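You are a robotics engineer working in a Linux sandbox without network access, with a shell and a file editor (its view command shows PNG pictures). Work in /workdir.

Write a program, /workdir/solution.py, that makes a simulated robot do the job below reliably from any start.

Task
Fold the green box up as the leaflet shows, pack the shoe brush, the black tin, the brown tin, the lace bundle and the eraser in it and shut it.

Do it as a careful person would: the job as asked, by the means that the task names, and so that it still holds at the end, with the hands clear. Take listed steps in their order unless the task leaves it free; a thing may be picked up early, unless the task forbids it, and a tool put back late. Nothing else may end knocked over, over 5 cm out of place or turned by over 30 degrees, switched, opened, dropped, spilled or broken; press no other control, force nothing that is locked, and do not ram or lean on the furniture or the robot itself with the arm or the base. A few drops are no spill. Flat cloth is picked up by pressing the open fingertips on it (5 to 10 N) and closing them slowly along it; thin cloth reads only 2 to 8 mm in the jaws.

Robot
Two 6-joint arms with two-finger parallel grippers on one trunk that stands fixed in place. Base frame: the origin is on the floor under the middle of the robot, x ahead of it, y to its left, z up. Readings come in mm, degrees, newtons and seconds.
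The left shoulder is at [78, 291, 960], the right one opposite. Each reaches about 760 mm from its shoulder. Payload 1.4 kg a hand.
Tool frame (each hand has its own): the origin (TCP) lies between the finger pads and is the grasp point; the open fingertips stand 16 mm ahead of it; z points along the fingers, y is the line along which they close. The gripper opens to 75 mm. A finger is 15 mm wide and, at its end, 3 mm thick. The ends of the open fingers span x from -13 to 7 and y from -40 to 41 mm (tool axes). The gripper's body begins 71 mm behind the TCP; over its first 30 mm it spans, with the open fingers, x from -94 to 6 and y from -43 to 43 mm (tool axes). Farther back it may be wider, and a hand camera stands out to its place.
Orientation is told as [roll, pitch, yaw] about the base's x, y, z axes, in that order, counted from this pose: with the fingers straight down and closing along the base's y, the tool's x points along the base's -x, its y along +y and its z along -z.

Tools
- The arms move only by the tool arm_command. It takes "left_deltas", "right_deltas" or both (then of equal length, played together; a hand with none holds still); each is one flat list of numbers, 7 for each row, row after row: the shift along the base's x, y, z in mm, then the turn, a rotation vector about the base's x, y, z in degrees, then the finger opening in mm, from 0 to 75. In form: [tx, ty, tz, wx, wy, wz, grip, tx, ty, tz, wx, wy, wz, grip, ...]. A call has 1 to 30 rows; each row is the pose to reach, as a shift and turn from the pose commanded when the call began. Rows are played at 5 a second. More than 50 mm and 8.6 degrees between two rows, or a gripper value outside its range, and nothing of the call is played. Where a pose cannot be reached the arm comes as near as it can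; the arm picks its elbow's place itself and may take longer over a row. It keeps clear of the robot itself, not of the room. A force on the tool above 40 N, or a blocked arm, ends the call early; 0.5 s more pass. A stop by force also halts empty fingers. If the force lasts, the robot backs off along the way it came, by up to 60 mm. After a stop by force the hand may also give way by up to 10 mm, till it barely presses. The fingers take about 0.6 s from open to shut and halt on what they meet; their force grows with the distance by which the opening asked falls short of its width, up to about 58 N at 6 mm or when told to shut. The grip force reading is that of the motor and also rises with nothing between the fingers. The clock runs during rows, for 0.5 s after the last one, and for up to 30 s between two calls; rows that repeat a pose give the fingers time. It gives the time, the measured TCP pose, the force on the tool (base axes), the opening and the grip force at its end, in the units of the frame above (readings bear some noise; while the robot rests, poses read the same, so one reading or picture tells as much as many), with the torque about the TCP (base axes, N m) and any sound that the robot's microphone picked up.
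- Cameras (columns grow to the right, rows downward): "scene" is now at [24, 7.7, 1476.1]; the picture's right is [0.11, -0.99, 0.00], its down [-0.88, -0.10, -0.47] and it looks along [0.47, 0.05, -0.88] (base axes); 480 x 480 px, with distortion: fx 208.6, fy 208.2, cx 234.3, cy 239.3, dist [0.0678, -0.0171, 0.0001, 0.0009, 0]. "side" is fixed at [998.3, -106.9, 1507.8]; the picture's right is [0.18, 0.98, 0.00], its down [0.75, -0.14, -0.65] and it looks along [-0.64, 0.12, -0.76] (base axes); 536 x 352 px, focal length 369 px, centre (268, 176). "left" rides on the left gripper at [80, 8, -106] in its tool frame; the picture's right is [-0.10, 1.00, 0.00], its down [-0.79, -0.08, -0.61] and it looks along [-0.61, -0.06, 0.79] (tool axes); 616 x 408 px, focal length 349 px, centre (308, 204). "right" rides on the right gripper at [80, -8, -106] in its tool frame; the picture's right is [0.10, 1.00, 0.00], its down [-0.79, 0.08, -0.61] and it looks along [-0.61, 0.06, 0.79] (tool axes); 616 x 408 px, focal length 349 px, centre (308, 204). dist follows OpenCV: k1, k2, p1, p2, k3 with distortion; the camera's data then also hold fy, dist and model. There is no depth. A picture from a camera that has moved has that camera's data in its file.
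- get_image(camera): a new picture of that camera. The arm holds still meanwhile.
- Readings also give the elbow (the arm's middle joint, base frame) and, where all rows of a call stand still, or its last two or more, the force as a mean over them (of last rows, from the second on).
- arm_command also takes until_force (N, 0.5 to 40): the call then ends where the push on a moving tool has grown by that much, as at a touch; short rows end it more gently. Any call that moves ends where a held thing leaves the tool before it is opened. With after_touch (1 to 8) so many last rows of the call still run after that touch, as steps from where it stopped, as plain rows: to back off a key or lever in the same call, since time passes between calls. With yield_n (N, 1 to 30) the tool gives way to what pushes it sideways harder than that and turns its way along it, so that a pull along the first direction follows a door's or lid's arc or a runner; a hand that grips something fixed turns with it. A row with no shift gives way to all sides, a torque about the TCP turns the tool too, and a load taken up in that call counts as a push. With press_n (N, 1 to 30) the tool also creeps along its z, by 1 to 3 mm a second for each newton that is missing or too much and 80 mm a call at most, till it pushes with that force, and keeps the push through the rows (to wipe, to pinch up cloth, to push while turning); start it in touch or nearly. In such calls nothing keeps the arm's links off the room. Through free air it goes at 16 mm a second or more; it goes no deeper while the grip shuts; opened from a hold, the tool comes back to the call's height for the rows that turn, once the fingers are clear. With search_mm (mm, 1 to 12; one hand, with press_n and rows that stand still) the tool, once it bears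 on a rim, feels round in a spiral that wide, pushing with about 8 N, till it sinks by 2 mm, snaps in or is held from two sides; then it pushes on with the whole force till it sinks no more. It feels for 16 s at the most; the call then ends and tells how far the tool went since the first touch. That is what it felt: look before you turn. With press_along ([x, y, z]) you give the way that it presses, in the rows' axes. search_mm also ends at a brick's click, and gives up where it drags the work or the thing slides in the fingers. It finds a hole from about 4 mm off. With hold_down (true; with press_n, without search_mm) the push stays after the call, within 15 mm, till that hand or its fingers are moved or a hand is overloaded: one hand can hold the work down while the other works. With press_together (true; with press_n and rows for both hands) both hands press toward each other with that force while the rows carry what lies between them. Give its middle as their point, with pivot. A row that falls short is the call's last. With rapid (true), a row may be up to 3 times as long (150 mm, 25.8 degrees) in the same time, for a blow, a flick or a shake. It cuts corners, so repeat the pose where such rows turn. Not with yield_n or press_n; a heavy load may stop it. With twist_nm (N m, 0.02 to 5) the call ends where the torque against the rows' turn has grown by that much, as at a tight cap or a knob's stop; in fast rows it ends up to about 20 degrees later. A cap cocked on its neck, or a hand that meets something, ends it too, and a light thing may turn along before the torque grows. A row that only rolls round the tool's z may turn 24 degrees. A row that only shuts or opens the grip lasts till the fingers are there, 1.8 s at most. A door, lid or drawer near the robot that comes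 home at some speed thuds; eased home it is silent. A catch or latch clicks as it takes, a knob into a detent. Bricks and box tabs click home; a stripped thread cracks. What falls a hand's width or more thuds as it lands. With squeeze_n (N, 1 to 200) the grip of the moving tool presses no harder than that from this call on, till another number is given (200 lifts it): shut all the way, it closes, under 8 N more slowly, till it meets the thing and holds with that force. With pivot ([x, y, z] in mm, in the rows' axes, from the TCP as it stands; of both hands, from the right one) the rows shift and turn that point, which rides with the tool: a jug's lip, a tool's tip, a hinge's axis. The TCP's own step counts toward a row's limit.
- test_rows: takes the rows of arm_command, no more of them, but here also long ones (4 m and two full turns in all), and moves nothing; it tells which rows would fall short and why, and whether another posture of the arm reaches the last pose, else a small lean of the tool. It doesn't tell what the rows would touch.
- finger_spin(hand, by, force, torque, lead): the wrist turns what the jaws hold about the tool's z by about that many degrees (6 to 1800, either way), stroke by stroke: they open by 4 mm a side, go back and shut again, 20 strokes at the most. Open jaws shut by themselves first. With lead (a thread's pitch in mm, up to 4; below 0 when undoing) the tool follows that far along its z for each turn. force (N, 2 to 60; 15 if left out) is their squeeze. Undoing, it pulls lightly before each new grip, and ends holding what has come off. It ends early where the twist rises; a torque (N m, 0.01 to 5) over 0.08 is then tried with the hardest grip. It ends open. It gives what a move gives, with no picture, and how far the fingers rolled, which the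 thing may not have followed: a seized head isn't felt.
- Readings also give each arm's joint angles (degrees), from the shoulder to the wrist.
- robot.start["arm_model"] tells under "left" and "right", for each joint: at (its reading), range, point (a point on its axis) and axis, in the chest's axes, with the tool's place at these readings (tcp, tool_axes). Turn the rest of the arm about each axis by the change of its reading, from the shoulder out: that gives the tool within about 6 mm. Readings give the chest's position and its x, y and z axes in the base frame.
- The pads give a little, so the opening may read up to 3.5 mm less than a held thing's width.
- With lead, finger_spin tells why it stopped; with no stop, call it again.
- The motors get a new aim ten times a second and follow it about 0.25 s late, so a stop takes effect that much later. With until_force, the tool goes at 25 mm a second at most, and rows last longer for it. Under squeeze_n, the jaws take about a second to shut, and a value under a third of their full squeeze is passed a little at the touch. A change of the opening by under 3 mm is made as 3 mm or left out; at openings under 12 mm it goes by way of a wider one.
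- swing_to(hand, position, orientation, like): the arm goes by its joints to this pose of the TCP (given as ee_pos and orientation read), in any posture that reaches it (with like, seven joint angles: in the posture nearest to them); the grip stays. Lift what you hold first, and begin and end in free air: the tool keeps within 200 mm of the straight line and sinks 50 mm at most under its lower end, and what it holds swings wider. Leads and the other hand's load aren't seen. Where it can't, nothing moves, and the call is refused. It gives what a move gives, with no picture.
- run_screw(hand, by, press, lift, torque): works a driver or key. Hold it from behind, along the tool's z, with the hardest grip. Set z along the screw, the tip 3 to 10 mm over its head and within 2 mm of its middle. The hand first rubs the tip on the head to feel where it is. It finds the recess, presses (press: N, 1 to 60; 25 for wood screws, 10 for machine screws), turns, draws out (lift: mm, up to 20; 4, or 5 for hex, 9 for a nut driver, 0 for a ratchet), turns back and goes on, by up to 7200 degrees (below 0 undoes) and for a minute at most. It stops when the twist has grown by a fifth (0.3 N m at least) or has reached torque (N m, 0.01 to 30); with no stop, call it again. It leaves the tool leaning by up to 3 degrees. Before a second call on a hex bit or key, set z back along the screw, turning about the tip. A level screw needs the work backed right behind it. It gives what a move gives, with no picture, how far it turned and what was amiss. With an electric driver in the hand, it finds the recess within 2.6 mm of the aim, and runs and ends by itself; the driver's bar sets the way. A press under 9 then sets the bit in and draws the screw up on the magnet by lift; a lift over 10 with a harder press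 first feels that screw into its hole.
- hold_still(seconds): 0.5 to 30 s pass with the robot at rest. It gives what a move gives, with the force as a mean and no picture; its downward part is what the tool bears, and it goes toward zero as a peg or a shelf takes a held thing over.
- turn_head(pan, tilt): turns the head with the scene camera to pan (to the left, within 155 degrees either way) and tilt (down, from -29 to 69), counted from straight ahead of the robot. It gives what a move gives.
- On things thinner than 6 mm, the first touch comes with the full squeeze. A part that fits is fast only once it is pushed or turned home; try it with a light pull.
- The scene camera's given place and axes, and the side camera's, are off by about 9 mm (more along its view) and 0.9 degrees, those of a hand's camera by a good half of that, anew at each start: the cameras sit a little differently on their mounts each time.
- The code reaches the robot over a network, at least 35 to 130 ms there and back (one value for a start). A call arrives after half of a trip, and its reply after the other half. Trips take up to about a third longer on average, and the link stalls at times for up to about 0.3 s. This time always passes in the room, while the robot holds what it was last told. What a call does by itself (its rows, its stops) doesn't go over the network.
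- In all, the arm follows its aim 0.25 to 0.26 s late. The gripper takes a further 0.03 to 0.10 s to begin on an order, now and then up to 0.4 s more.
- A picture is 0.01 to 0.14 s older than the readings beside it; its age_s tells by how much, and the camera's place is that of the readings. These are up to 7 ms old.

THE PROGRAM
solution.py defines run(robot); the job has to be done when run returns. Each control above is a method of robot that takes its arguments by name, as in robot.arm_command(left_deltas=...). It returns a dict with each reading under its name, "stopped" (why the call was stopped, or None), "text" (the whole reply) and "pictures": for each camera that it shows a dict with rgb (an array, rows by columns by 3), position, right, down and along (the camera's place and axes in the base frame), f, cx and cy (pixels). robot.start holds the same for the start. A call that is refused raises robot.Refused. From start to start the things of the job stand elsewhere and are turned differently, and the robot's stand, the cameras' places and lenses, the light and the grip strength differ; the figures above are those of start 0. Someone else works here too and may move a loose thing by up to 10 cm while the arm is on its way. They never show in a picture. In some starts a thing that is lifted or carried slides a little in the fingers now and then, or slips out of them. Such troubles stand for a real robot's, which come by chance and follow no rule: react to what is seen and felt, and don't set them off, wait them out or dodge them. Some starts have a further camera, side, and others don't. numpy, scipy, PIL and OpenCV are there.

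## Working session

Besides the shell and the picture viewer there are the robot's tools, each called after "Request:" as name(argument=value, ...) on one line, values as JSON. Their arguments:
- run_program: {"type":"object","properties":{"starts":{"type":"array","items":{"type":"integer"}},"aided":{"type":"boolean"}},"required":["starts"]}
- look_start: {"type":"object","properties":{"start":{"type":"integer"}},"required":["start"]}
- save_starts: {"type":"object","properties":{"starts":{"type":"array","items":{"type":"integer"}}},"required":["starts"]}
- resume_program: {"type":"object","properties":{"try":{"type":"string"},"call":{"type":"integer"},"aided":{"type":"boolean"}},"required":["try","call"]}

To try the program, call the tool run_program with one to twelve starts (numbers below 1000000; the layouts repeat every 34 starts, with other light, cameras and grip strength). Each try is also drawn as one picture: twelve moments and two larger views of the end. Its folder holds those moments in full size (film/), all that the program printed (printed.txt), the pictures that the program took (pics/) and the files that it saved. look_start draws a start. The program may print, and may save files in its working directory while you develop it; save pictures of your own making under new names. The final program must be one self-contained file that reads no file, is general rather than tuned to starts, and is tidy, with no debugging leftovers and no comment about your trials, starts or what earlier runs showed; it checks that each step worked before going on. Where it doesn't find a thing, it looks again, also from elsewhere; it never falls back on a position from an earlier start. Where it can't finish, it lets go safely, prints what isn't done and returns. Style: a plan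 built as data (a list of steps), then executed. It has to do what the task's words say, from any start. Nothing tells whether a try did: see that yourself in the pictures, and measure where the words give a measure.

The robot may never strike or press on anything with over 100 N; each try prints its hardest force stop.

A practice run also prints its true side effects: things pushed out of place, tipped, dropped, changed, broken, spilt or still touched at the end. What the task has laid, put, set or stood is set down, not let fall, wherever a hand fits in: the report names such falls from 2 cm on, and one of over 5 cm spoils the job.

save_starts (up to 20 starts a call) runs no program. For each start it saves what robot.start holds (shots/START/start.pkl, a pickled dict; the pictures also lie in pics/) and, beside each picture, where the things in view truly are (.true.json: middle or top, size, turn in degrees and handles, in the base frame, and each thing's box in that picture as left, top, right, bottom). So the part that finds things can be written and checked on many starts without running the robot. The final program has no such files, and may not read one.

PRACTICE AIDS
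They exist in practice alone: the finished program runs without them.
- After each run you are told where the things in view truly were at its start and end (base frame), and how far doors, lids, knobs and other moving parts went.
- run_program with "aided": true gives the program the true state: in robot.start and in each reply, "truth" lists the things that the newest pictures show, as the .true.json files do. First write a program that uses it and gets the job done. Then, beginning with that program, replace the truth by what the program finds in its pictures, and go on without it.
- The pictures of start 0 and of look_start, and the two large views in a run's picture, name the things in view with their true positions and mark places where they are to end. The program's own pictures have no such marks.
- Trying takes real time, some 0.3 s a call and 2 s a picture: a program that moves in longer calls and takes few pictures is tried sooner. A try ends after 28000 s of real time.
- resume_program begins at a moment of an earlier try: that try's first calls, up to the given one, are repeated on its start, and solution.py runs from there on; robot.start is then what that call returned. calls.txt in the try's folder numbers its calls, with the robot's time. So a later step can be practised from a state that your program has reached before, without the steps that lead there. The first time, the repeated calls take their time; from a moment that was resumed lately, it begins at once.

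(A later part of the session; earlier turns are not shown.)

```bash
cd /workdir; for n in 1 4 5 7 12 24 17; do echo "== $n $(grep -h 'lifting, front' runs/081_start$n/log.txt | cut -c6-9,34-60 | tr '\n' ';')"; grep -B1 -A1 -E '^#[0-9]+ . lag \[[^]]*\] F \[ *-?0\. +8\.5 -1\. \]' runs/081_start$n/detail.txt | grep -v '^--' | sed -E 's/ F \[[^]]*\]//g; s/dev \[[^]]*\]//g; s/ \| . lag.*//; s/#[0-9]+ . lag//; s/  */ /g' | paste - - - ; done
```

```text
== 1 r21 (-85, -203.3), -1, 0, 20, (;
 [-0.1 1. -0.6] g50.0/0	 [-1.1 -4.8 -1.5] g50.5/4	 [-1.1 -5.9 -2.1] g50.5/4
== 4 r26 (-25, -203.3), -1, 0, 0, ((;
 [ 1.5 -0.5 -1. ] g50.2/0	 [ 0.8 -3.5 -0.8] g50.5/4	 [ 0.7 -4.8 -1.8] g50.5/3
== 5 r16 (-25, -203.3), -1, 0, 20, (;
 [-1.4 1.5 -0.4] g50.5/0	 [-1.6 -4.5 -0.8] g50.9/4	 [-1.5 -3.6 0.7] g50.9/3
== 7 r19 (-25, -203.3), -1, 0, 20, (;
 [ 2.1 1.7 -0.9] g49.9/0	 [ 1.3 -3.4 -0.5] g50.6/4	 [ 0.9 -4. 0.2] g50.6/4
== 12 r25 (-85, -203.3), -1, 0, 0, ((;
 [2.4 0.8 2.7] g49.9/0	 [ 3.8 -3.1 -1. ] g50.5/4	 [ 3.5 -2.4 -0.7] g50.5/4
== 24 r12 (-85, -203.3), -1, 0, 20, (;
 [2.4 0.7 0.3] g49.7/0	 [ 0.6 -2.4 -1.9] g50.4/4	 [ 0.9 -2.3 1.1] g50.3/4
== 17 r28 (-85, -203.3), -1, 0, 0, ((;r23 (-25, -203.3), -1, 0, 20, (;r23 (-85, -203.3), -1, 12, 0, (;r19 (-85, -203.3), -1, 0, 20, (;r16 (-85, -203.3), -1, 0, 0, ((;r16 (-85, -203.3), -1, 15, 20, ;
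 [ 1.9 0.3 -0.4] g49.9/0	 [ 1.9 -4. -1.1] g50.8/4	 [ 5.5 -46.6 2.8] g49.9/0
 [ 1. 0.4 -0.8] g49.9/0	 [-0. -2.8 -1.1] g50.8/3	 [ 15.2 -53.5 8.5] g50.0/0
 [0.7 0.5 0.2] g50.0/0	 [ 0.1 -2.3 -1.4] g50.8/4	 [ 4.2 -44.4 2.2] g50.0/0
 [ 1.9 2.1 -1.2] g50.0/0	 [ 1.5 -2.4 -1.2] g50.8/4	 [ 14.6 -44.5 6.2] g50.0/0
 [ 1.1 0.6 -0.2] g49.9/0	 [ 1.7 -2.3 -1.4] g50.8/3	 [ 3.5 -45.9 1. ] g50.0/0
 [3. 1. 0.6] g50.0/0	 [ 1.1 -2.7 -0.9] g50.8/3	 [ 3.1 -21.6 1.8] g50.3/2
```

```bash
cd /workdir; wc -c src/*; cat src/a_geometry.py src/b_arm.py src/c_box.py
```

```text
  2271 src/a_geometry.py
  9593 src/b_arm.py
  4570 src/c_box.py
 12836 src/d_motion.py
 23662 src/e_sight.py
 13567 src/f_watching.py
 18613 src/g_folding.py
 17737 src/h_strokes.py
  8905 src/i_packing.py
 15457 src/j_job.py
  2524 src/k_plan.py
129735 total
import collections
import contextlib
import copy
import functools
import itertools
import re

import cv2
import numpy as np
from scipy.interpolate import interp1d
from scipy.ndimage import map_coordinates
from scipy.optimize import least_squares
from scipy.spatial import ConvexHull
from scipy.spatial.distance import cdist
from scipy.spatial.transform import Rotation

# Lengths are in mm, angles in degrees, forces in N and moments in N m.
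X, Y, Z = np.eye(3)
TABLE = 740.0


class Trouble(Exception):
    """A step cannot be done as things stand."""


def sin(a):
    return np.sin(np.radians(a))


def cos(a):
    return np.cos(np.radians(a))


def atan2(y, x):
    return np.degrees(np.arctan2(y, x))


def wrap(a):
    return (a + 180) % 360 - 180


def norm(v):
    return np.sqrt(np.square(v).sum(-1))


def unit(v):
    v = np.asarray(v, float)
    return v / np.maximum(norm(v), 1e-9)[..., None]


def dot(a, b):
    return (a * b).sum(-1)


def cross(a, b):
    return a[..., [1, 2, 0]] * b[..., [2, 0, 1]] - a[..., [2, 0, 1]] * b[..., [1, 2, 0]]


def rot(w):
    """Rotation matrices of rotation vectors."""
    w = np.radians(w)
    return cv2.Rodrigues(w)[0] if w.ndim == 1 else Rotation.from_rotvec(w).as_matrix()


def yawed(a):
    """Rotation matrices about the vertical."""
    c, s, o = cos(a), sin(a), np.zeros_like(a)
    return np.stack([c, -s, o, s, c, o, o, o, o + 1], -1).reshape(*np.shape(a), 3, 3)


def rotvec(R):
    return Rotation.from_matrix(R).as_rotvec(degrees=True)


def apply(R, v):
    return (R @ np.asarray(v, float)[..., None])[..., 0]


def spread(a, b, step):
    """From a to b, both included, in steps of at most this size."""
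    return np.linspace(a, b, int(np.ceil(abs(b - a) / step)) + 1)


def attitude(fingers, camera):
    """The tool's axes with the fingers pointing one way and the camera's side turned toward another."""
    z = unit(fingers)
    x = unit(camera - z * dot(z, np.asarray(camera, float))[..., None])
    return np.stack([x, cross(z, x), z], -1)


def leaning(lean, toward, roll):
    """Fingers down with the camera's side at azimuth roll, then tipped to point toward an azimuth."""
    return rot(lean * np.array([sin(toward), -cos(toward), 0])) @ attitude(-Z, np.array([cos(roll), sin(roll), 0]))
# ---------------------------------------------------------------- the arms

SOFTNESS = np.array([.716, .716, .716, 5.2, 5.2, 5.2])   # a joint's give, degrees per N m
FLEX = np.array([.05, .05, .03, .3, .3, .1])             # give that the motors do not read
PLAY = np.array([0, 0, 0, .15, .15, .3])
TIP = np.array([0, 0, 16.])
# Balls that cover the hand (x, y, z, radius); a finger's y counts from its pad.
FINGER_BALLS = np.array([[0, 1, 11, 6], [-3, 2, 0, 9], [-4, 4, -15, 11], [-23, 3, -15, 10], [-3, 10, -35, 12],
                         [-48, 5, -35, 12], [-3, 17, -57, 12], [-45, 16, -57, 15], [-85, 17, -57, 13]], float)
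BODY_BALLS = np.array([[-12, 24, -86, 16], [-12, -24, -86, 16], [-78, 20, -86, 18], [-78, -20, -86, 18],
                       [-44, 0, -120, 29], [-44, 0, -155, 31], [83, 0, -121, 16], [55, 0, -118, 9], [22, 0, -118, 9]], float)
RADII = np.r_[np.repeat(FINGER_BALLS[:, 3], 2), BODY_BALLS[:, 3], 29, 31, 31, 48, 41, 36, 44, 55, 66, 40, 40, 40]


def hand_balls(p, R, grip):
    grip = np.broadcast_to(grip, p.shape[:-1])[..., None, None]
    sides = np.tile([[1, 1, 1], [1, -1, 1]], (len(FINGER_BALLS), 1))
    fingers = (np.repeat(FINGER_BALLS[:, :3], 2, 0) + grip / 2 * Y) * sides
    return p[..., None, :] + np.concatenate([fingers, BODY_BALLS[:, :3] + 0 * grip], -2) @ np.swapaxes(R, -1, -2)


def finger_rim():
    """Points along the edges of one finger whose pad lies at y = 0."""
    edges = [[(6.5, 2.3, 16), (6.5, 6, -2), (6.5, 13, -25), (6.5, 25, -52)], [(6.5, 0, 16), (6.5, 0, -52)],
             [(-6, 2.3, 16), (-64, 6, -42), (-94, 25, -52)], [(-6, 0, 16), (-64, 0, -42), (-94, 0, -52)]]
    return np.concatenate([np.linspace(a, b, int(norm(np.subtract(b, a)) / 1.5)) for e in edges for a, b in zip(e, e[1:])])


RIM = finger_rim()


def fingers(grip):
    return np.r_[RIM + grip / 2 * Y, (RIM + grip / 2 * Y) * [1, -1, 1]]


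def lowest(R, points):
    """The middle of those points of the tool that would touch a table first."""
    height = points @ R[2]
    return points[height < height.min() + .3].mean(0)


PRESSES = np.array([leaning(lean, toward, roll) for lean in (0, 15, 28, 40, 52)
                    for toward in range(0, 360, 30 if lean else 360) for roll in range(0, 360, 30)])
PRESS_TIPS = np.array([lowest(R, fingers(0)) for R in PRESSES])


def tool_pose(reply, name):
    turn = Rotation.from_euler("xyz", reply[name + "_orientation"], degrees=True)
    return np.array(reply[name + "_ee_pos"]), turn.as_matrix() * [-1, 1, -1]


def camera_pose(data):
    return np.array(data["position"], float), rot(rotvec(np.array([data["right"], data["down"], data["along"]]).T))


class Arm:
    """Kinematics of one arm in the angles azimuth, shoulder, elbow, wrist pitch, wrist swing and roll.

    The motors' readings differ from the true angles; `errors` holds the joints' offsets (0:6), the shift of
    the arm's foot (6:9), of its camera (9:12), the camera's turn (12:15), and extra flex and play (15:27).
    """

    def __init__(self, name, start):
        model, used = start["arm_model"][name], [0, 1, 3, 4, 5, 6]
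        origin, axes = np.array(start["chest position"]), np.array(start["chest axes"])
        point, axis = np.array(model["point"])[used] @ axes + origin, np.array(model["axis"])[used] @ axes
        tcp, R = model["tcp"] @ axes + origin, rot(rotvec((model["tool_axes"] @ axes).T))
        wrist = point[5] + R[:, 2] * dot(point[4] - point[5], R[:, 2])
        self.name = name
        self.foot = np.r_[point[0, :2], point[1, 2]]
        self.lengths = norm(np.diff([self.foot, *point[1:4], wrist], axis=0))
        self.wrist = (wrist - tcp) @ R
        now = self.angles(tcp, R)
        sign = np.sign(dot(self.chain(now)[3], axis))[:, None]
        spans = np.array(model["range"])[used] - np.array(model["at"])[used, None]
        self.low, self.high = np.sort(now[:, None] + sign * spans).T
        self.errors = np.zeros(27)
        (p, R), (eye, view) = tool_pose(start, name), camera_pose(start["pictures"][name])
        self.mount = (eye - p) @ R, R.T @ view

    def chain(self, a):
        """The tool's place and axes, and a point and the axis of each joint."""
        o = np.zeros_like(a[..., 0])
        out, across = np.stack([cos(a[..., 0]), sin(a[..., 0]), o], -1), np.stack([-sin(a[..., 0]), cos(a[..., 0]), o], -1)
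        points, pitch = [self.foot + 0 * out, self.foot + self.lengths[0] * out], o
        for i in (1, 2, 3):
            pitch = pitch + a[..., i]
            link = cos(pitch)[..., None] * out - sin(pitch)[..., None] * Z
            points.append(points[-1] + self.lengths[i] * link)
        swing = sin(pitch)[..., None] * out + cos(pitch)[..., None] * Z
        z = cos(a[..., 4:5]) * link + sin(a[..., 4:5]) * across
        side = cos(a[..., 4:5]) * across - sin(a[..., 4:5]) * link
        c, s = cos(a[..., 5:]), sin(a[..., 5:])
        R = np.stack([s * side - c * swing, c * side + s * swing, z], -1)
        return (points[4] - R @ self.wrist, R, np.stack(points + points[-1:], -2),
                np.stack([Z + 0 * out, across, across, across, swing, z], -2))

    def angles(self, p, R):
        """The angles for a pose of the tool, NaN where it is too far."""
        w, z = p + R @ self.wrist - self.foot, R[..., 2]
        azimuth = atan2(w[..., 1], w[..., 0])
        o = np.zeros_like(azimuth)
        out, across = np.stack([cos(azimuth), sin(azimuth), o], -1), np.stack([-sin(azimuth), cos(azimuth), o], -1)
        swing, pitch = np.degrees(np.arcsin(np.clip(dot(z, across), -1, 1))), atan2(-z[..., 2], dot(z, out))
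        offset, upper, fore, link = self.lengths
        r, down = dot(w, out) - offset - link * cos(pitch), -w[..., 2] - link * sin(pitch)
        bend = (r * r + down * down - upper ** 2 - fore ** 2) / (2 * upper * fore)
        elbow = np.degrees(np.arccos(np.where(abs(bend) < 1, bend, np.nan)))
        shoulder = atan2(down, r) - atan2(fore * sin(elbow), upper + fore * cos(elbow))
        along = cos(pitch)[..., None] * out - sin(pitch)[..., None] * Z
        side = cos(swing)[..., None] * across - sin(swing)[..., None] * along
        roll = atan2(dot(R[..., 1], cross(along, across)), dot(R[..., 1], side))
        return np.stack([azimuth, shoulder, elbow, wrap(pitch - shoulder - elbow), swing, roll], -1)

    def torques(self, a, wrench):
        """The joint torques with which the tool exerts a force and a moment about the TCP."""
        p, _, points, axes = self.chain(a)
        return dot(axes, cross((p[..., None, :] - points) / 1000, wrench[..., None, :3]) + wrench[..., None, 3:])

    def weight(self, a):
        """The torques of the arm's own weight."""
        p, R, points, axes = self.chain(a)
        masses = [(1.5, 1, points[..., 1:3, :].mean(-2)), (1., 2, points[..., 2:4, :].mean(-2)),
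                  (.9, 3, points[..., 4, :]), (.7, 5, p + R @ np.array([-40, 0, -100.]))]
        return sum(dot(axes, cross(c[..., None, :] - points, -.0098 * m * Z)) * (np.arange(6) <= last)
                   for m, last, c in masses)

    def misreading(self, a, errors=None, weight=None):
        """The true angles less those that are read."""
        e, t = self.errors if errors is None else errors, self.weight(a) if weight is None else weight
        return e[:6] + (FLEX + e[15:21]) * t + (PLAY + e[21:]) * np.tanh(10 * t)

    def solve(self, p, R):
        """The true angles that truly put the tool there."""
        return self.angles(p - self.errors[6:9], R)

    def pose(self, a):
        p, R = self.chain(a)[:2]
        return p + self.errors[6:9], R

    def camera(self, read, errors, weight=None):
        """The true place and axes of the hand's camera at these readings."""
        p, R = self.chain(read + self.misreading(read, errors, weight))[:2]
        return p + errors[6:9] + R @ (self.mount[0] + errors[9:12]), R @ rot(errors[12:15]) @ self.mount[1]

    def aim(self, a, torques=0):
        """The angles to command for true angles while the joints push with these torques."""
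        return a - self.misreading(a) + (SOFTNESS + FLEX) * torques

    def room(self, a):
        """Degrees left to the nearest end of a joint, or to the stretched elbow."""
        left = np.minimum(np.minimum(a - self.low, self.high - a).min(-1), a[..., 2] - 15)
        return np.nan_to_num(left, nan=-99)

    def slack(self, a, aim):
        """How many mm farther the command could lie off the arm before the arm counts as blocked."""
        return np.minimum(140 - norm(self.chain(aim)[0] - self.chain(a - self.misreading(a))[0]),
                          6 * (14.4 - abs(aim - a + self.misreading(a)).max(-1)))

    def aimed_balls(self, aim, grip):
        """The balls as the robot reckons them for a command, when it keeps clear of itself."""
        return self.balls(aim, grip) - self.errors[6:9]

    def balls(self, a, grip):
        """The middles of the balls that cover the hand and the arm; RADII go with them."""
        p, R, points, axes = self.chain(a)
        shoulder, elbow, fore, wrist = (points[..., i, :] for i in (1, 2, 3, 4))
        link, swing = unit(wrist - fore), axes[..., 4, :]
        bow = cross(axes[..., 3, :], unit(elbow - fore))
        links = [wrist + 38 * swing, wrist + 73 * swing + 3 * link, wrist + 70 * swing - 22 * link, fore + 8 * link,
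                 *(fore + (elbow - fore) * t + bow * b for t, b in ((.1, 15), (.3, 25), (.5, 30), (.7, 32), (.95, 25))),
                 *(elbow + (shoulder - elbow) * t for t in (.25, .5, .75))]
        return np.concatenate([hand_balls(p, R, grip), np.stack(links, -2)], -2) + self.errors[6:9]
# ---------------------------------------------------------------- the box

CARD = 3.0


def rectangle(u, v0, v1):
    return [(-u, v0), (u, v0), (u, v1), (-u, v1)]


def blank():
    """Each panel of the flat blank: its parent, the way out from its crease, the crease's distance, its outline.

    u runs from the base's middle to the right side, v to the lid. Folding the base tips the box onto its back.
    """
    tabs = [(-95.5, -203.3), (-73, -203.3), (-72, -206.3), (-41, -206.3), (-40, -203.3)]
    panels = {
        "base": (None, -Y, -91.5, rectangle(101.5, -91.5, 91.5)),
        "front": ("base", -Y, 91.5, rectangle(101.5, -144.5, -91.5)),
        "top": ("front", -Y, 144.5, [(-98.3, -151.5), (98.3, -151.5), (101.5, -144.5), (-101.5, -144.5)]),
        "inner": ("top", -Y, 151.5, tabs + [(-u, v) for u, v in tabs[::-1]] + [(98.3, -151.5), (-98.3, -151.5)]),
        "back": ("base", Y, 91.5, rectangle(101.5, 91.5, 144.5)),
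        "lid": ("back", Y, 144.5, rectangle(97, 144.5, 317.5)),
        "tuck": ("lid", Y, 317.5, [(-92, 317.5), (92, 317.5), (80, 362), (-80, 362)]),
    }
    ear = np.array([(104.5, 88), (152.3, 88), (152.3, 129), (143, 148), (104.5, 148)])
    wing = np.array([(97, 150), (106, 152.5), (113, 157), (124, 169), (132, 181.5), (141.7, 200), (141.7, 293.5),
                     (97, 310.5)])
    for side, s in (("left", -1), ("right", 1)):
        panels[side] = ("base", s * X, 101.5, np.array([(101.5, -88), (154.4, -88), (154.4, 88), (101.5, 88)]) * [s, 1])
        panels[side + " front ear"] = (side, -Y, 88, ear * [s, -1])
        panels[side + " back ear"] = (side, Y, 88, ear * [s, 1])
        panels[side + " wing"] = ("lid", s * X, 97, wing * [s, 1])
    return {name: (*p[:3], np.c_[p[3], np.zeros(len(p[3]))]) for name, p in panels.items()}


PANELS = blank()
AXES = {name: cross(panel[1], Z) for name, panel in PANELS.items()}
EDGES = {name: np.concatenate([np.linspace(a, b, int(norm(b - a) / 40) + 1, endpoint=False)
                               for a, b in zip(p[3], np.roll(p[3], -1, 0))]) for name, p in PANELS.items()}


def family(name):
    """A panel and all that hangs on it."""
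    names = [name]
    for other, panel in PANELS.items():
        if panel[0] in names:
            names.append(other)
    return names


class Box:
    """Where the box stands and how far each crease is folded."""

    def __init__(self, x, y, yaw, folds=()):
        self.x, self.y, self.yaw = self.where = np.array([x, y, yaw], float)
        self.folds = {**dict.fromkeys(PANELS, 0.), **dict(folds)}
        self.R, self.origin = rot(yaw * Z), np.array([x, y, TABLE])
        self.frames = {None: (self.R, self.origin + CARD / 2 * Z)}
        for name, (parent, out, distance, _) in PANELS.items():
            R, t = self.frames[parent]
            turned = R @ rot(AXES[name] * self.folds[name])
            self.frames[name] = turned, t + (R - turned) @ out * distance

    def folded(self, folds):
        return Box(self.x, self.y, self.yaw, {**self.folds, **folds})

    def place(self, point):
        """A point given in u, v and the height over the table."""
        return self.origin + apply(self.R, point)

    def on(self, name, point):
        """Where a point of the flat blank is now; its third value counts inward from the card's middle."""
        R, t = self.frames[name]
        return t + apply(R, point)

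    def crease(self, name):
        """A point on a panel's crease and the axis about which it folds."""
        return self.on(name, PANELS[name][1] * PANELS[name][2]), self.frames[name][0] @ AXES[name]

    def changed(self, change):
        """The box with its x, y, yaw and then each of its folds changed by so much."""
        return Box(*(self.where + change[:3]), {name: self.folds[name] + c for name, c in zip(PANELS, change[3:])})

    def rim(self):
        """Points along the edges of all panels."""
        return np.concatenate([self.on(name, points) for name, points in EDGES.items()])

    def carried(self, points, places):
        """Where these points would be if the box stood at each of the places (x, y, yaw)."""
        turn = yawed(places[:, 2] - self.yaw)
        return (points - self.origin) @ turn.swapaxes(1, 2) + (places * [1, 1, 0] + TABLE * Z)[:, None]

    def blocks(self, without=()):
        """The panels as obstacles."""
        spans = {name: (p[3].min(0), p[3].max(0)) for name, p in PANELS.items() if name not in without}
        return [(self.on(name, (a + b) / 2), self.frames[name][0], (b - a + CARD * Z) / 2) for name, (a, b) in spans.items()]
```

```bash
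cd /workdir; cat src/d_motion.py
```

```text
# ---------------------------------------------------------------- moving

BEAM = (np.array([42, 0, 847.]), np.eye(3), np.array([122, 440, 48.]))   # the robot's own cross beam
MAST = (np.array([-45, 0, 1200.]), np.eye(3), np.array([30, 30, 310.]))
COLUMN = (np.array([0, 0, 700.]), np.eye(3), np.array([85, 85, 100.]))
TABLETOP = (np.array([400, 0, TABLE - 500]), np.eye(3), np.array([900, 900, 500.]))
FINGERS = 2 * len(FINGER_BALLS)
HAND = FINGERS + len(BODY_BALLS)


def distances(points, blocks):
    """The distance from each point to the nearest block."""
    middles, axes, halves = (np.array(part) for part in zip(*blocks))
    local = (points @ np.concatenate(axes, 1)).reshape(*points.shape[:-1], len(blocks), 3) - np.einsum("bi,bij->bj", middles, axes)
    return norm(np.maximum(abs(local) - halves, 0)).min(-1)


def pierces(a, b, blocks):
    """Whether the lines from a to b pass through any of the blocks."""
    met = False
    for middle, axes, half in blocks:
        shares = (half * [[-1], [1]] - ((a - middle) @ axes)[..., None, :]) / (((b - a) @ axes)[..., None, :] + 1e-9)
        met |= np.maximum(shares.min(-2).max(-1), 0) < np.minimum(shares.max(-2).min(-1), 1)
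    return met


def gaps(balls, blocks):
    return distances(balls, blocks) - RADII[:balls.shape[-2]]


def tucked(balls):
    """How far the hand stays from its own upper arm."""
    apart = norm(balls[..., FINGERS:HAND, None, :] - balls[..., None, -3:, :]).min(-1)
    return (apart - RADII[FINGERS:HAND]).min(-1) - RADII[-1]


def between(balls, others):
    """The distance from each pose of one arm to the nearest of the other arm's poses."""
    b = others.reshape(-1, 3)
    nearest = [(cdist(part.reshape(-1, 3), b) - np.resize(RADII, len(b))).min(-1).reshape(len(part), len(RADII))
               for part in np.array_split(balls, len(balls) // 100 + 1)]
    return (np.concatenate(nearest) - RADII).min(-1)


def way(p, R, grip, force=(0, 0, 0), tip=TIP, moment=(0, 0, 0)):
    """A waypoint: the tool's point tip is at p and exerts a force and a moment there."""
    lever = R @ tip
    return p - lever, R, grip, np.r_[force, moment + cross(lever / 1000, np.asarray(force))]


class Hand(Arm):
    """An arm with what it was last told and what it last read."""

    def __init__(self, name, start):
        super().__init__(name, start)
        self.friction = np.array([.2, .5, .5, .45, .35, .3])   # how far a joint stays behind its command
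        self.grip, self.wrench, self.heading = start[name + "_grip_width"], np.zeros(6), np.zeros(6)
        self.parked = np.array([15 if name == "left" else -15, -100, 95, 85, 0, 0.])
        self.note(start)
        self.let_be()

    def note(self, reply):
        self.read = self.angles(*tool_pose(reply, self.name))
        self.opening = reply[self.name + "_grip_width"]

    def let_be(self):
        """Take the pose that is read as the one commanded."""
        self.command = self.read
        self.stay()

    def stay(self):
        """Take the pose that the arm has got to as the one that it is meant to have."""
        self.target, self.wrench, self.heading = self.actual(), np.zeros(6), np.zeros(6)

    def actual(self):
        """The true angles now."""
        load = self.command - self.read
        load = (load - np.clip(load, -self.friction, self.friction)) / SOFTNESS
        return self.read + self.misreading(self.read) - FLEX * load

    def at(self, tip=TIP):
        p, R = self.pose(self.actual())
        return p + R @ tip

    def posture(self, waypoint):
        """The angles and the opening at a waypoint."""
        return self.solve(*waypoint[:2]), waypoint[2]

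    def lag(self):
        """How far the TCP stays behind where it is meant to be."""
        return self.pose(self.target)[0] - self.pose(self.actual())[0]

    def line(self, waypoints, step=30, turn=6.):
        """The rows (angles, opening, wrench) that lead straight through the waypoints."""
        rows, (p0, R0), grip0, wrench0 = [], self.pose(self.target), self.grip, self.wrench
        for p, R, grip, wrench in waypoints:
            w = rotvec(R @ R0.T)
            n = int(max(norm(p - p0) / step, norm(w) / turn, norm((wrench - wrench0)[:3]) / 3.1) + 1)
            t = np.arange(1, n + 1)[:, None] / n
            rows += zip(self.solve(p0 + (p - p0) * t, rot(w * t) @ R0), grip0 + (grip - grip0) * t[:, 0],
                        wrench0 + (wrench - wrench0) * t)
            p0, R0, grip0, wrench0 = p, R, grip, wrench
        if min(self.room(row[0]) for row in rows) < -1:
            raise Trouble(f"the {self.name} hand cannot reach that")
        return rows

    def commands(self, rows):
        """The angles to command for these rows, with the joints' give and friction allowed for."""
        out = []
        for a, self.grip, self.wrench in rows:
            self.heading = np.clip(self.heading + (a - self.target) / .15, -1, 1)
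            self.target = a
            aim = self.aim(a, self.torques(a, self.wrench)) + self.friction * self.heading
            out.append(np.r_[np.clip(aim, self.low + .3, self.high - .3), self.grip])
        return out


class Body:
    """Both arms, and the way to the robot."""

    def __init__(self, robot):
        self.robot, self.reply = robot, robot.start
        self.hands = self.left, self.right = Hand("left", robot.start), Hand("right", robot.start)
        self.furniture, self.box = [BEAM, MAST], None
        self.carrying, self.clicks = False, 0

    def other(self, hand):
        return self.right if hand is self.left else self.left

    def take_in(self, reply):
        self.reply = reply
        self.clicks += sum(line.count("click") for line in reply["text"].split("\n") if line.startswith("heard"))
        for hand in self.hands:
            hand.note(reply)

    def wait(self, seconds):
        self.take_in(self.robot.hold_still(seconds=seconds))

    def play(self, tracks, **options):
        """Play rows for one hand or both. Card that comes and goes between open fingers is no reason to stop."""
        count = max(map(len, tracks.values()))
        commands = np.array([h.commands(tracks[h] + tracks[h][-1:] * (count - len(tracks[h]))) if h in tracks
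                             else [np.r_[h.command, h.grip]] * count for h in self.hands])
        while commands.size:
            commands = np.concatenate([[[np.r_[h.command, c[0, 6]]] for h, c in zip(self.hands, commands)], commands], 1)
            poses = [h.chain(c[:, :6])[:2] for h, c in zip(self.hands, commands)]
            sizes = np.max([np.maximum(norm(np.diff(p, axis=0)) / 46, norm(rotvec(R[1:] @ R[:-1].swapaxes(1, 2))) / 8)
                            for p, R in poses], 0)
            times = np.concatenate([[0]] + [i + np.linspace(0, 1, int(size) + 2)[1:] for i, size in enumerate(sizes)])
            commands = interp1d(range(commands.shape[1]), commands, axis=1)(times)
            deltas = {}
            for hand, c in zip(self.hands, commands[:, :31]):
                p, R = hand.chain(c[:, :6])[:2]
                deltas[hand.name + "_deltas"] = np.c_[p - p[0], rotvec(R @ R[0].T), np.clip(c[:, 6], 0, 75)][1:].ravel().tolist()
                hand.command = c[-1, :6]
            self.take_in(self.robot.arm_command(**deltas, **options))
            stopped = self.reply["stopped"] or ""
            short = [line for line in self.reply["text"].split("\n") if "out of reach" in line and any(
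                float(mm) > 12 or float(degrees) > 7 for mm, degrees in re.findall(r"short by ([\d.]+) mm and ([\d.]+)", line))]
            if "left the tool" in stopped and not self.carrying and not short:
                for hand in self.hands:
                    hand.command = hand.read
                row = re.search(r"row (\d+)", stopped)
                commands = commands[:, min(int(row[1]) if row else 30, 30, len(times) - 1):]
            elif stopped or short:
                for hand in self.hands:
                    hand.let_be() if stopped or any(line.startswith(hand.name) for line in short) else hand.stay()
                raise Trouble(f"a move was cut short: {stopped or short[0]}")
            else:
                commands = commands[:, 31:]

    def move(self, ways, step=30, turn=6., rest=1, **options):
        """Move one hand or both straight through their waypoints."""
        tracks = {hand: hand.line(waypoints, step, turn) for hand, waypoints in ways.items()}
        self.play({hand: rows + rows[-1:] * rest for hand, rows in tracks.items()}, **options)

    def grasp(self, hand, grip, **options):
        self.play({hand: [(hand.target, grip, hand.wrench)] * 5}, **options)

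    def clearance(self, hand, a, grip, blocks, others=None):
        """How far an arm in these postures stays from the furniture, the table, the blocks and the other arm."""
        balls = hand.balls(a, grip)
        free = np.minimum(gaps(balls, self.furniture + [TABLETOP] + blocks).min(-1), tucked(balls) - 10)
        return free if others is None else np.minimum(free, between(balls, others) - 10)

    def route(self, hand, start, goal, width, blocks, others):
        """The postures on the shortest of many detours that keeps clear of everything, if there is one."""
        weights = np.array([1, 1, 1, .8, .7, .6])

        def raised(a, height):
            p, R = hand.pose(a)
            return hand.solve(p + height * Z, R)

        def through(stops):
            legs = [np.linspace(a, b, int(abs((b - a) * weights).max() / 3) + 2)[1:] for a, b in zip(stops, stops[1:])]
            return np.concatenate(legs)

        def routes():
            yield [start, goal]
            random = np.random.default_rng(0)
            ups, downs = ([raised(a, height) for height in (0, 40, 90, 160, 240)] for a in (start, goal))
            ups, downs = ([a for a in these if hand.room(a) > 0] or these[:1] for these in (ups, downs))
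            detours = (start + goal) / 2 + random.normal(size=(160, 6)) * [35, 25, 25, 20, 20, 20] - [0, 15, 0, 0, 0, 0]
            found = [[start, a, b, goal] for a, b in itertools.product(ups, downs)]
            found += [[start, random.choice(ups[:3]), a, random.choice(downs[:3]), goal] for a in detours if hand.room(a) > 0]
            yield from sorted(found, key=lambda stops: abs(np.diff(stops, axis=0) * weights).max(1).sum())

        ends = self.clearance(hand, np.array([start, goal]), width, blocks, others)
        best, best_margin = None, -99
        for stops in routes() if between(hand.balls(goal, width)[None], others)[0] > 0 else ():
            path = through(stops)
            gone = np.arange(1, len(path) + 1)
            wanted = np.minimum(np.minimum(ends[0] + 3 * gone - 4, ends[1] + 3 * gone[::-1] - 4), 30)
            free = self.clearance(hand, path, width, blocks, others)
            margin = (free - wanted).min()
            if margin > best_margin and (free > np.minimum(wanted, 8) - 4).all():
                best, best_margin = list(path[:-1][1::2]) + [goal, goal], margin
            if margin >= 0:
                break
        return best

    def follow(self, hand, path, grip):
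        if abs(path[-1] - hand.target).max() > .1 or grip != hand.grip:
            self.play({hand: [(a, grip, np.zeros(6)) for a in path]})
            if (abs(hand.command - hand.read) > hand.friction + .4).any():
                hand.command = hand.read + .6 * hand.friction * hand.heading
                self.play({hand: [(path[-1], grip, np.zeros(6))] * 2})

    def travel(self, goals, blocks=None, parking=True):
        """Bring one hand or both through free air, each to its posture and opening; if need be, hands are parked first."""
        blocks = (self.box.blocks() if self.box else []) if blocks is None else blocks
        parks, known = {hand: (hand.parked, hand.grip) for hand in self.hands}, {}
        for parked, order in itertools.product([(), *zip(self.hands), self.hands, self.hands[::-1]] if parking else [()],
                                               itertools.permutations(goals)):
            now, legs = {hand: (hand.target, hand.opening) for hand in self.hands}, []
            for hand, (goal, grip) in [(hand, parks[hand]) for hand in parked] + [(hand, goals[hand]) for hand in order]:
                other, (start, opening) = self.other(hand), now[hand]
                key = hand, *start, *goal, *now[other][0]
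                if key not in known:
                    known[key] = self.route(hand, start, goal, max(grip, opening), blocks, other.balls(*now[other]))
                if known[key] is None:
                    break
                now[hand], legs = (goal, grip), legs + [(hand, known[key], grip)]
            else:
                for leg in legs:
                    self.follow(*leg)
                return
        raise Trouble("the hands find no clear way")
```

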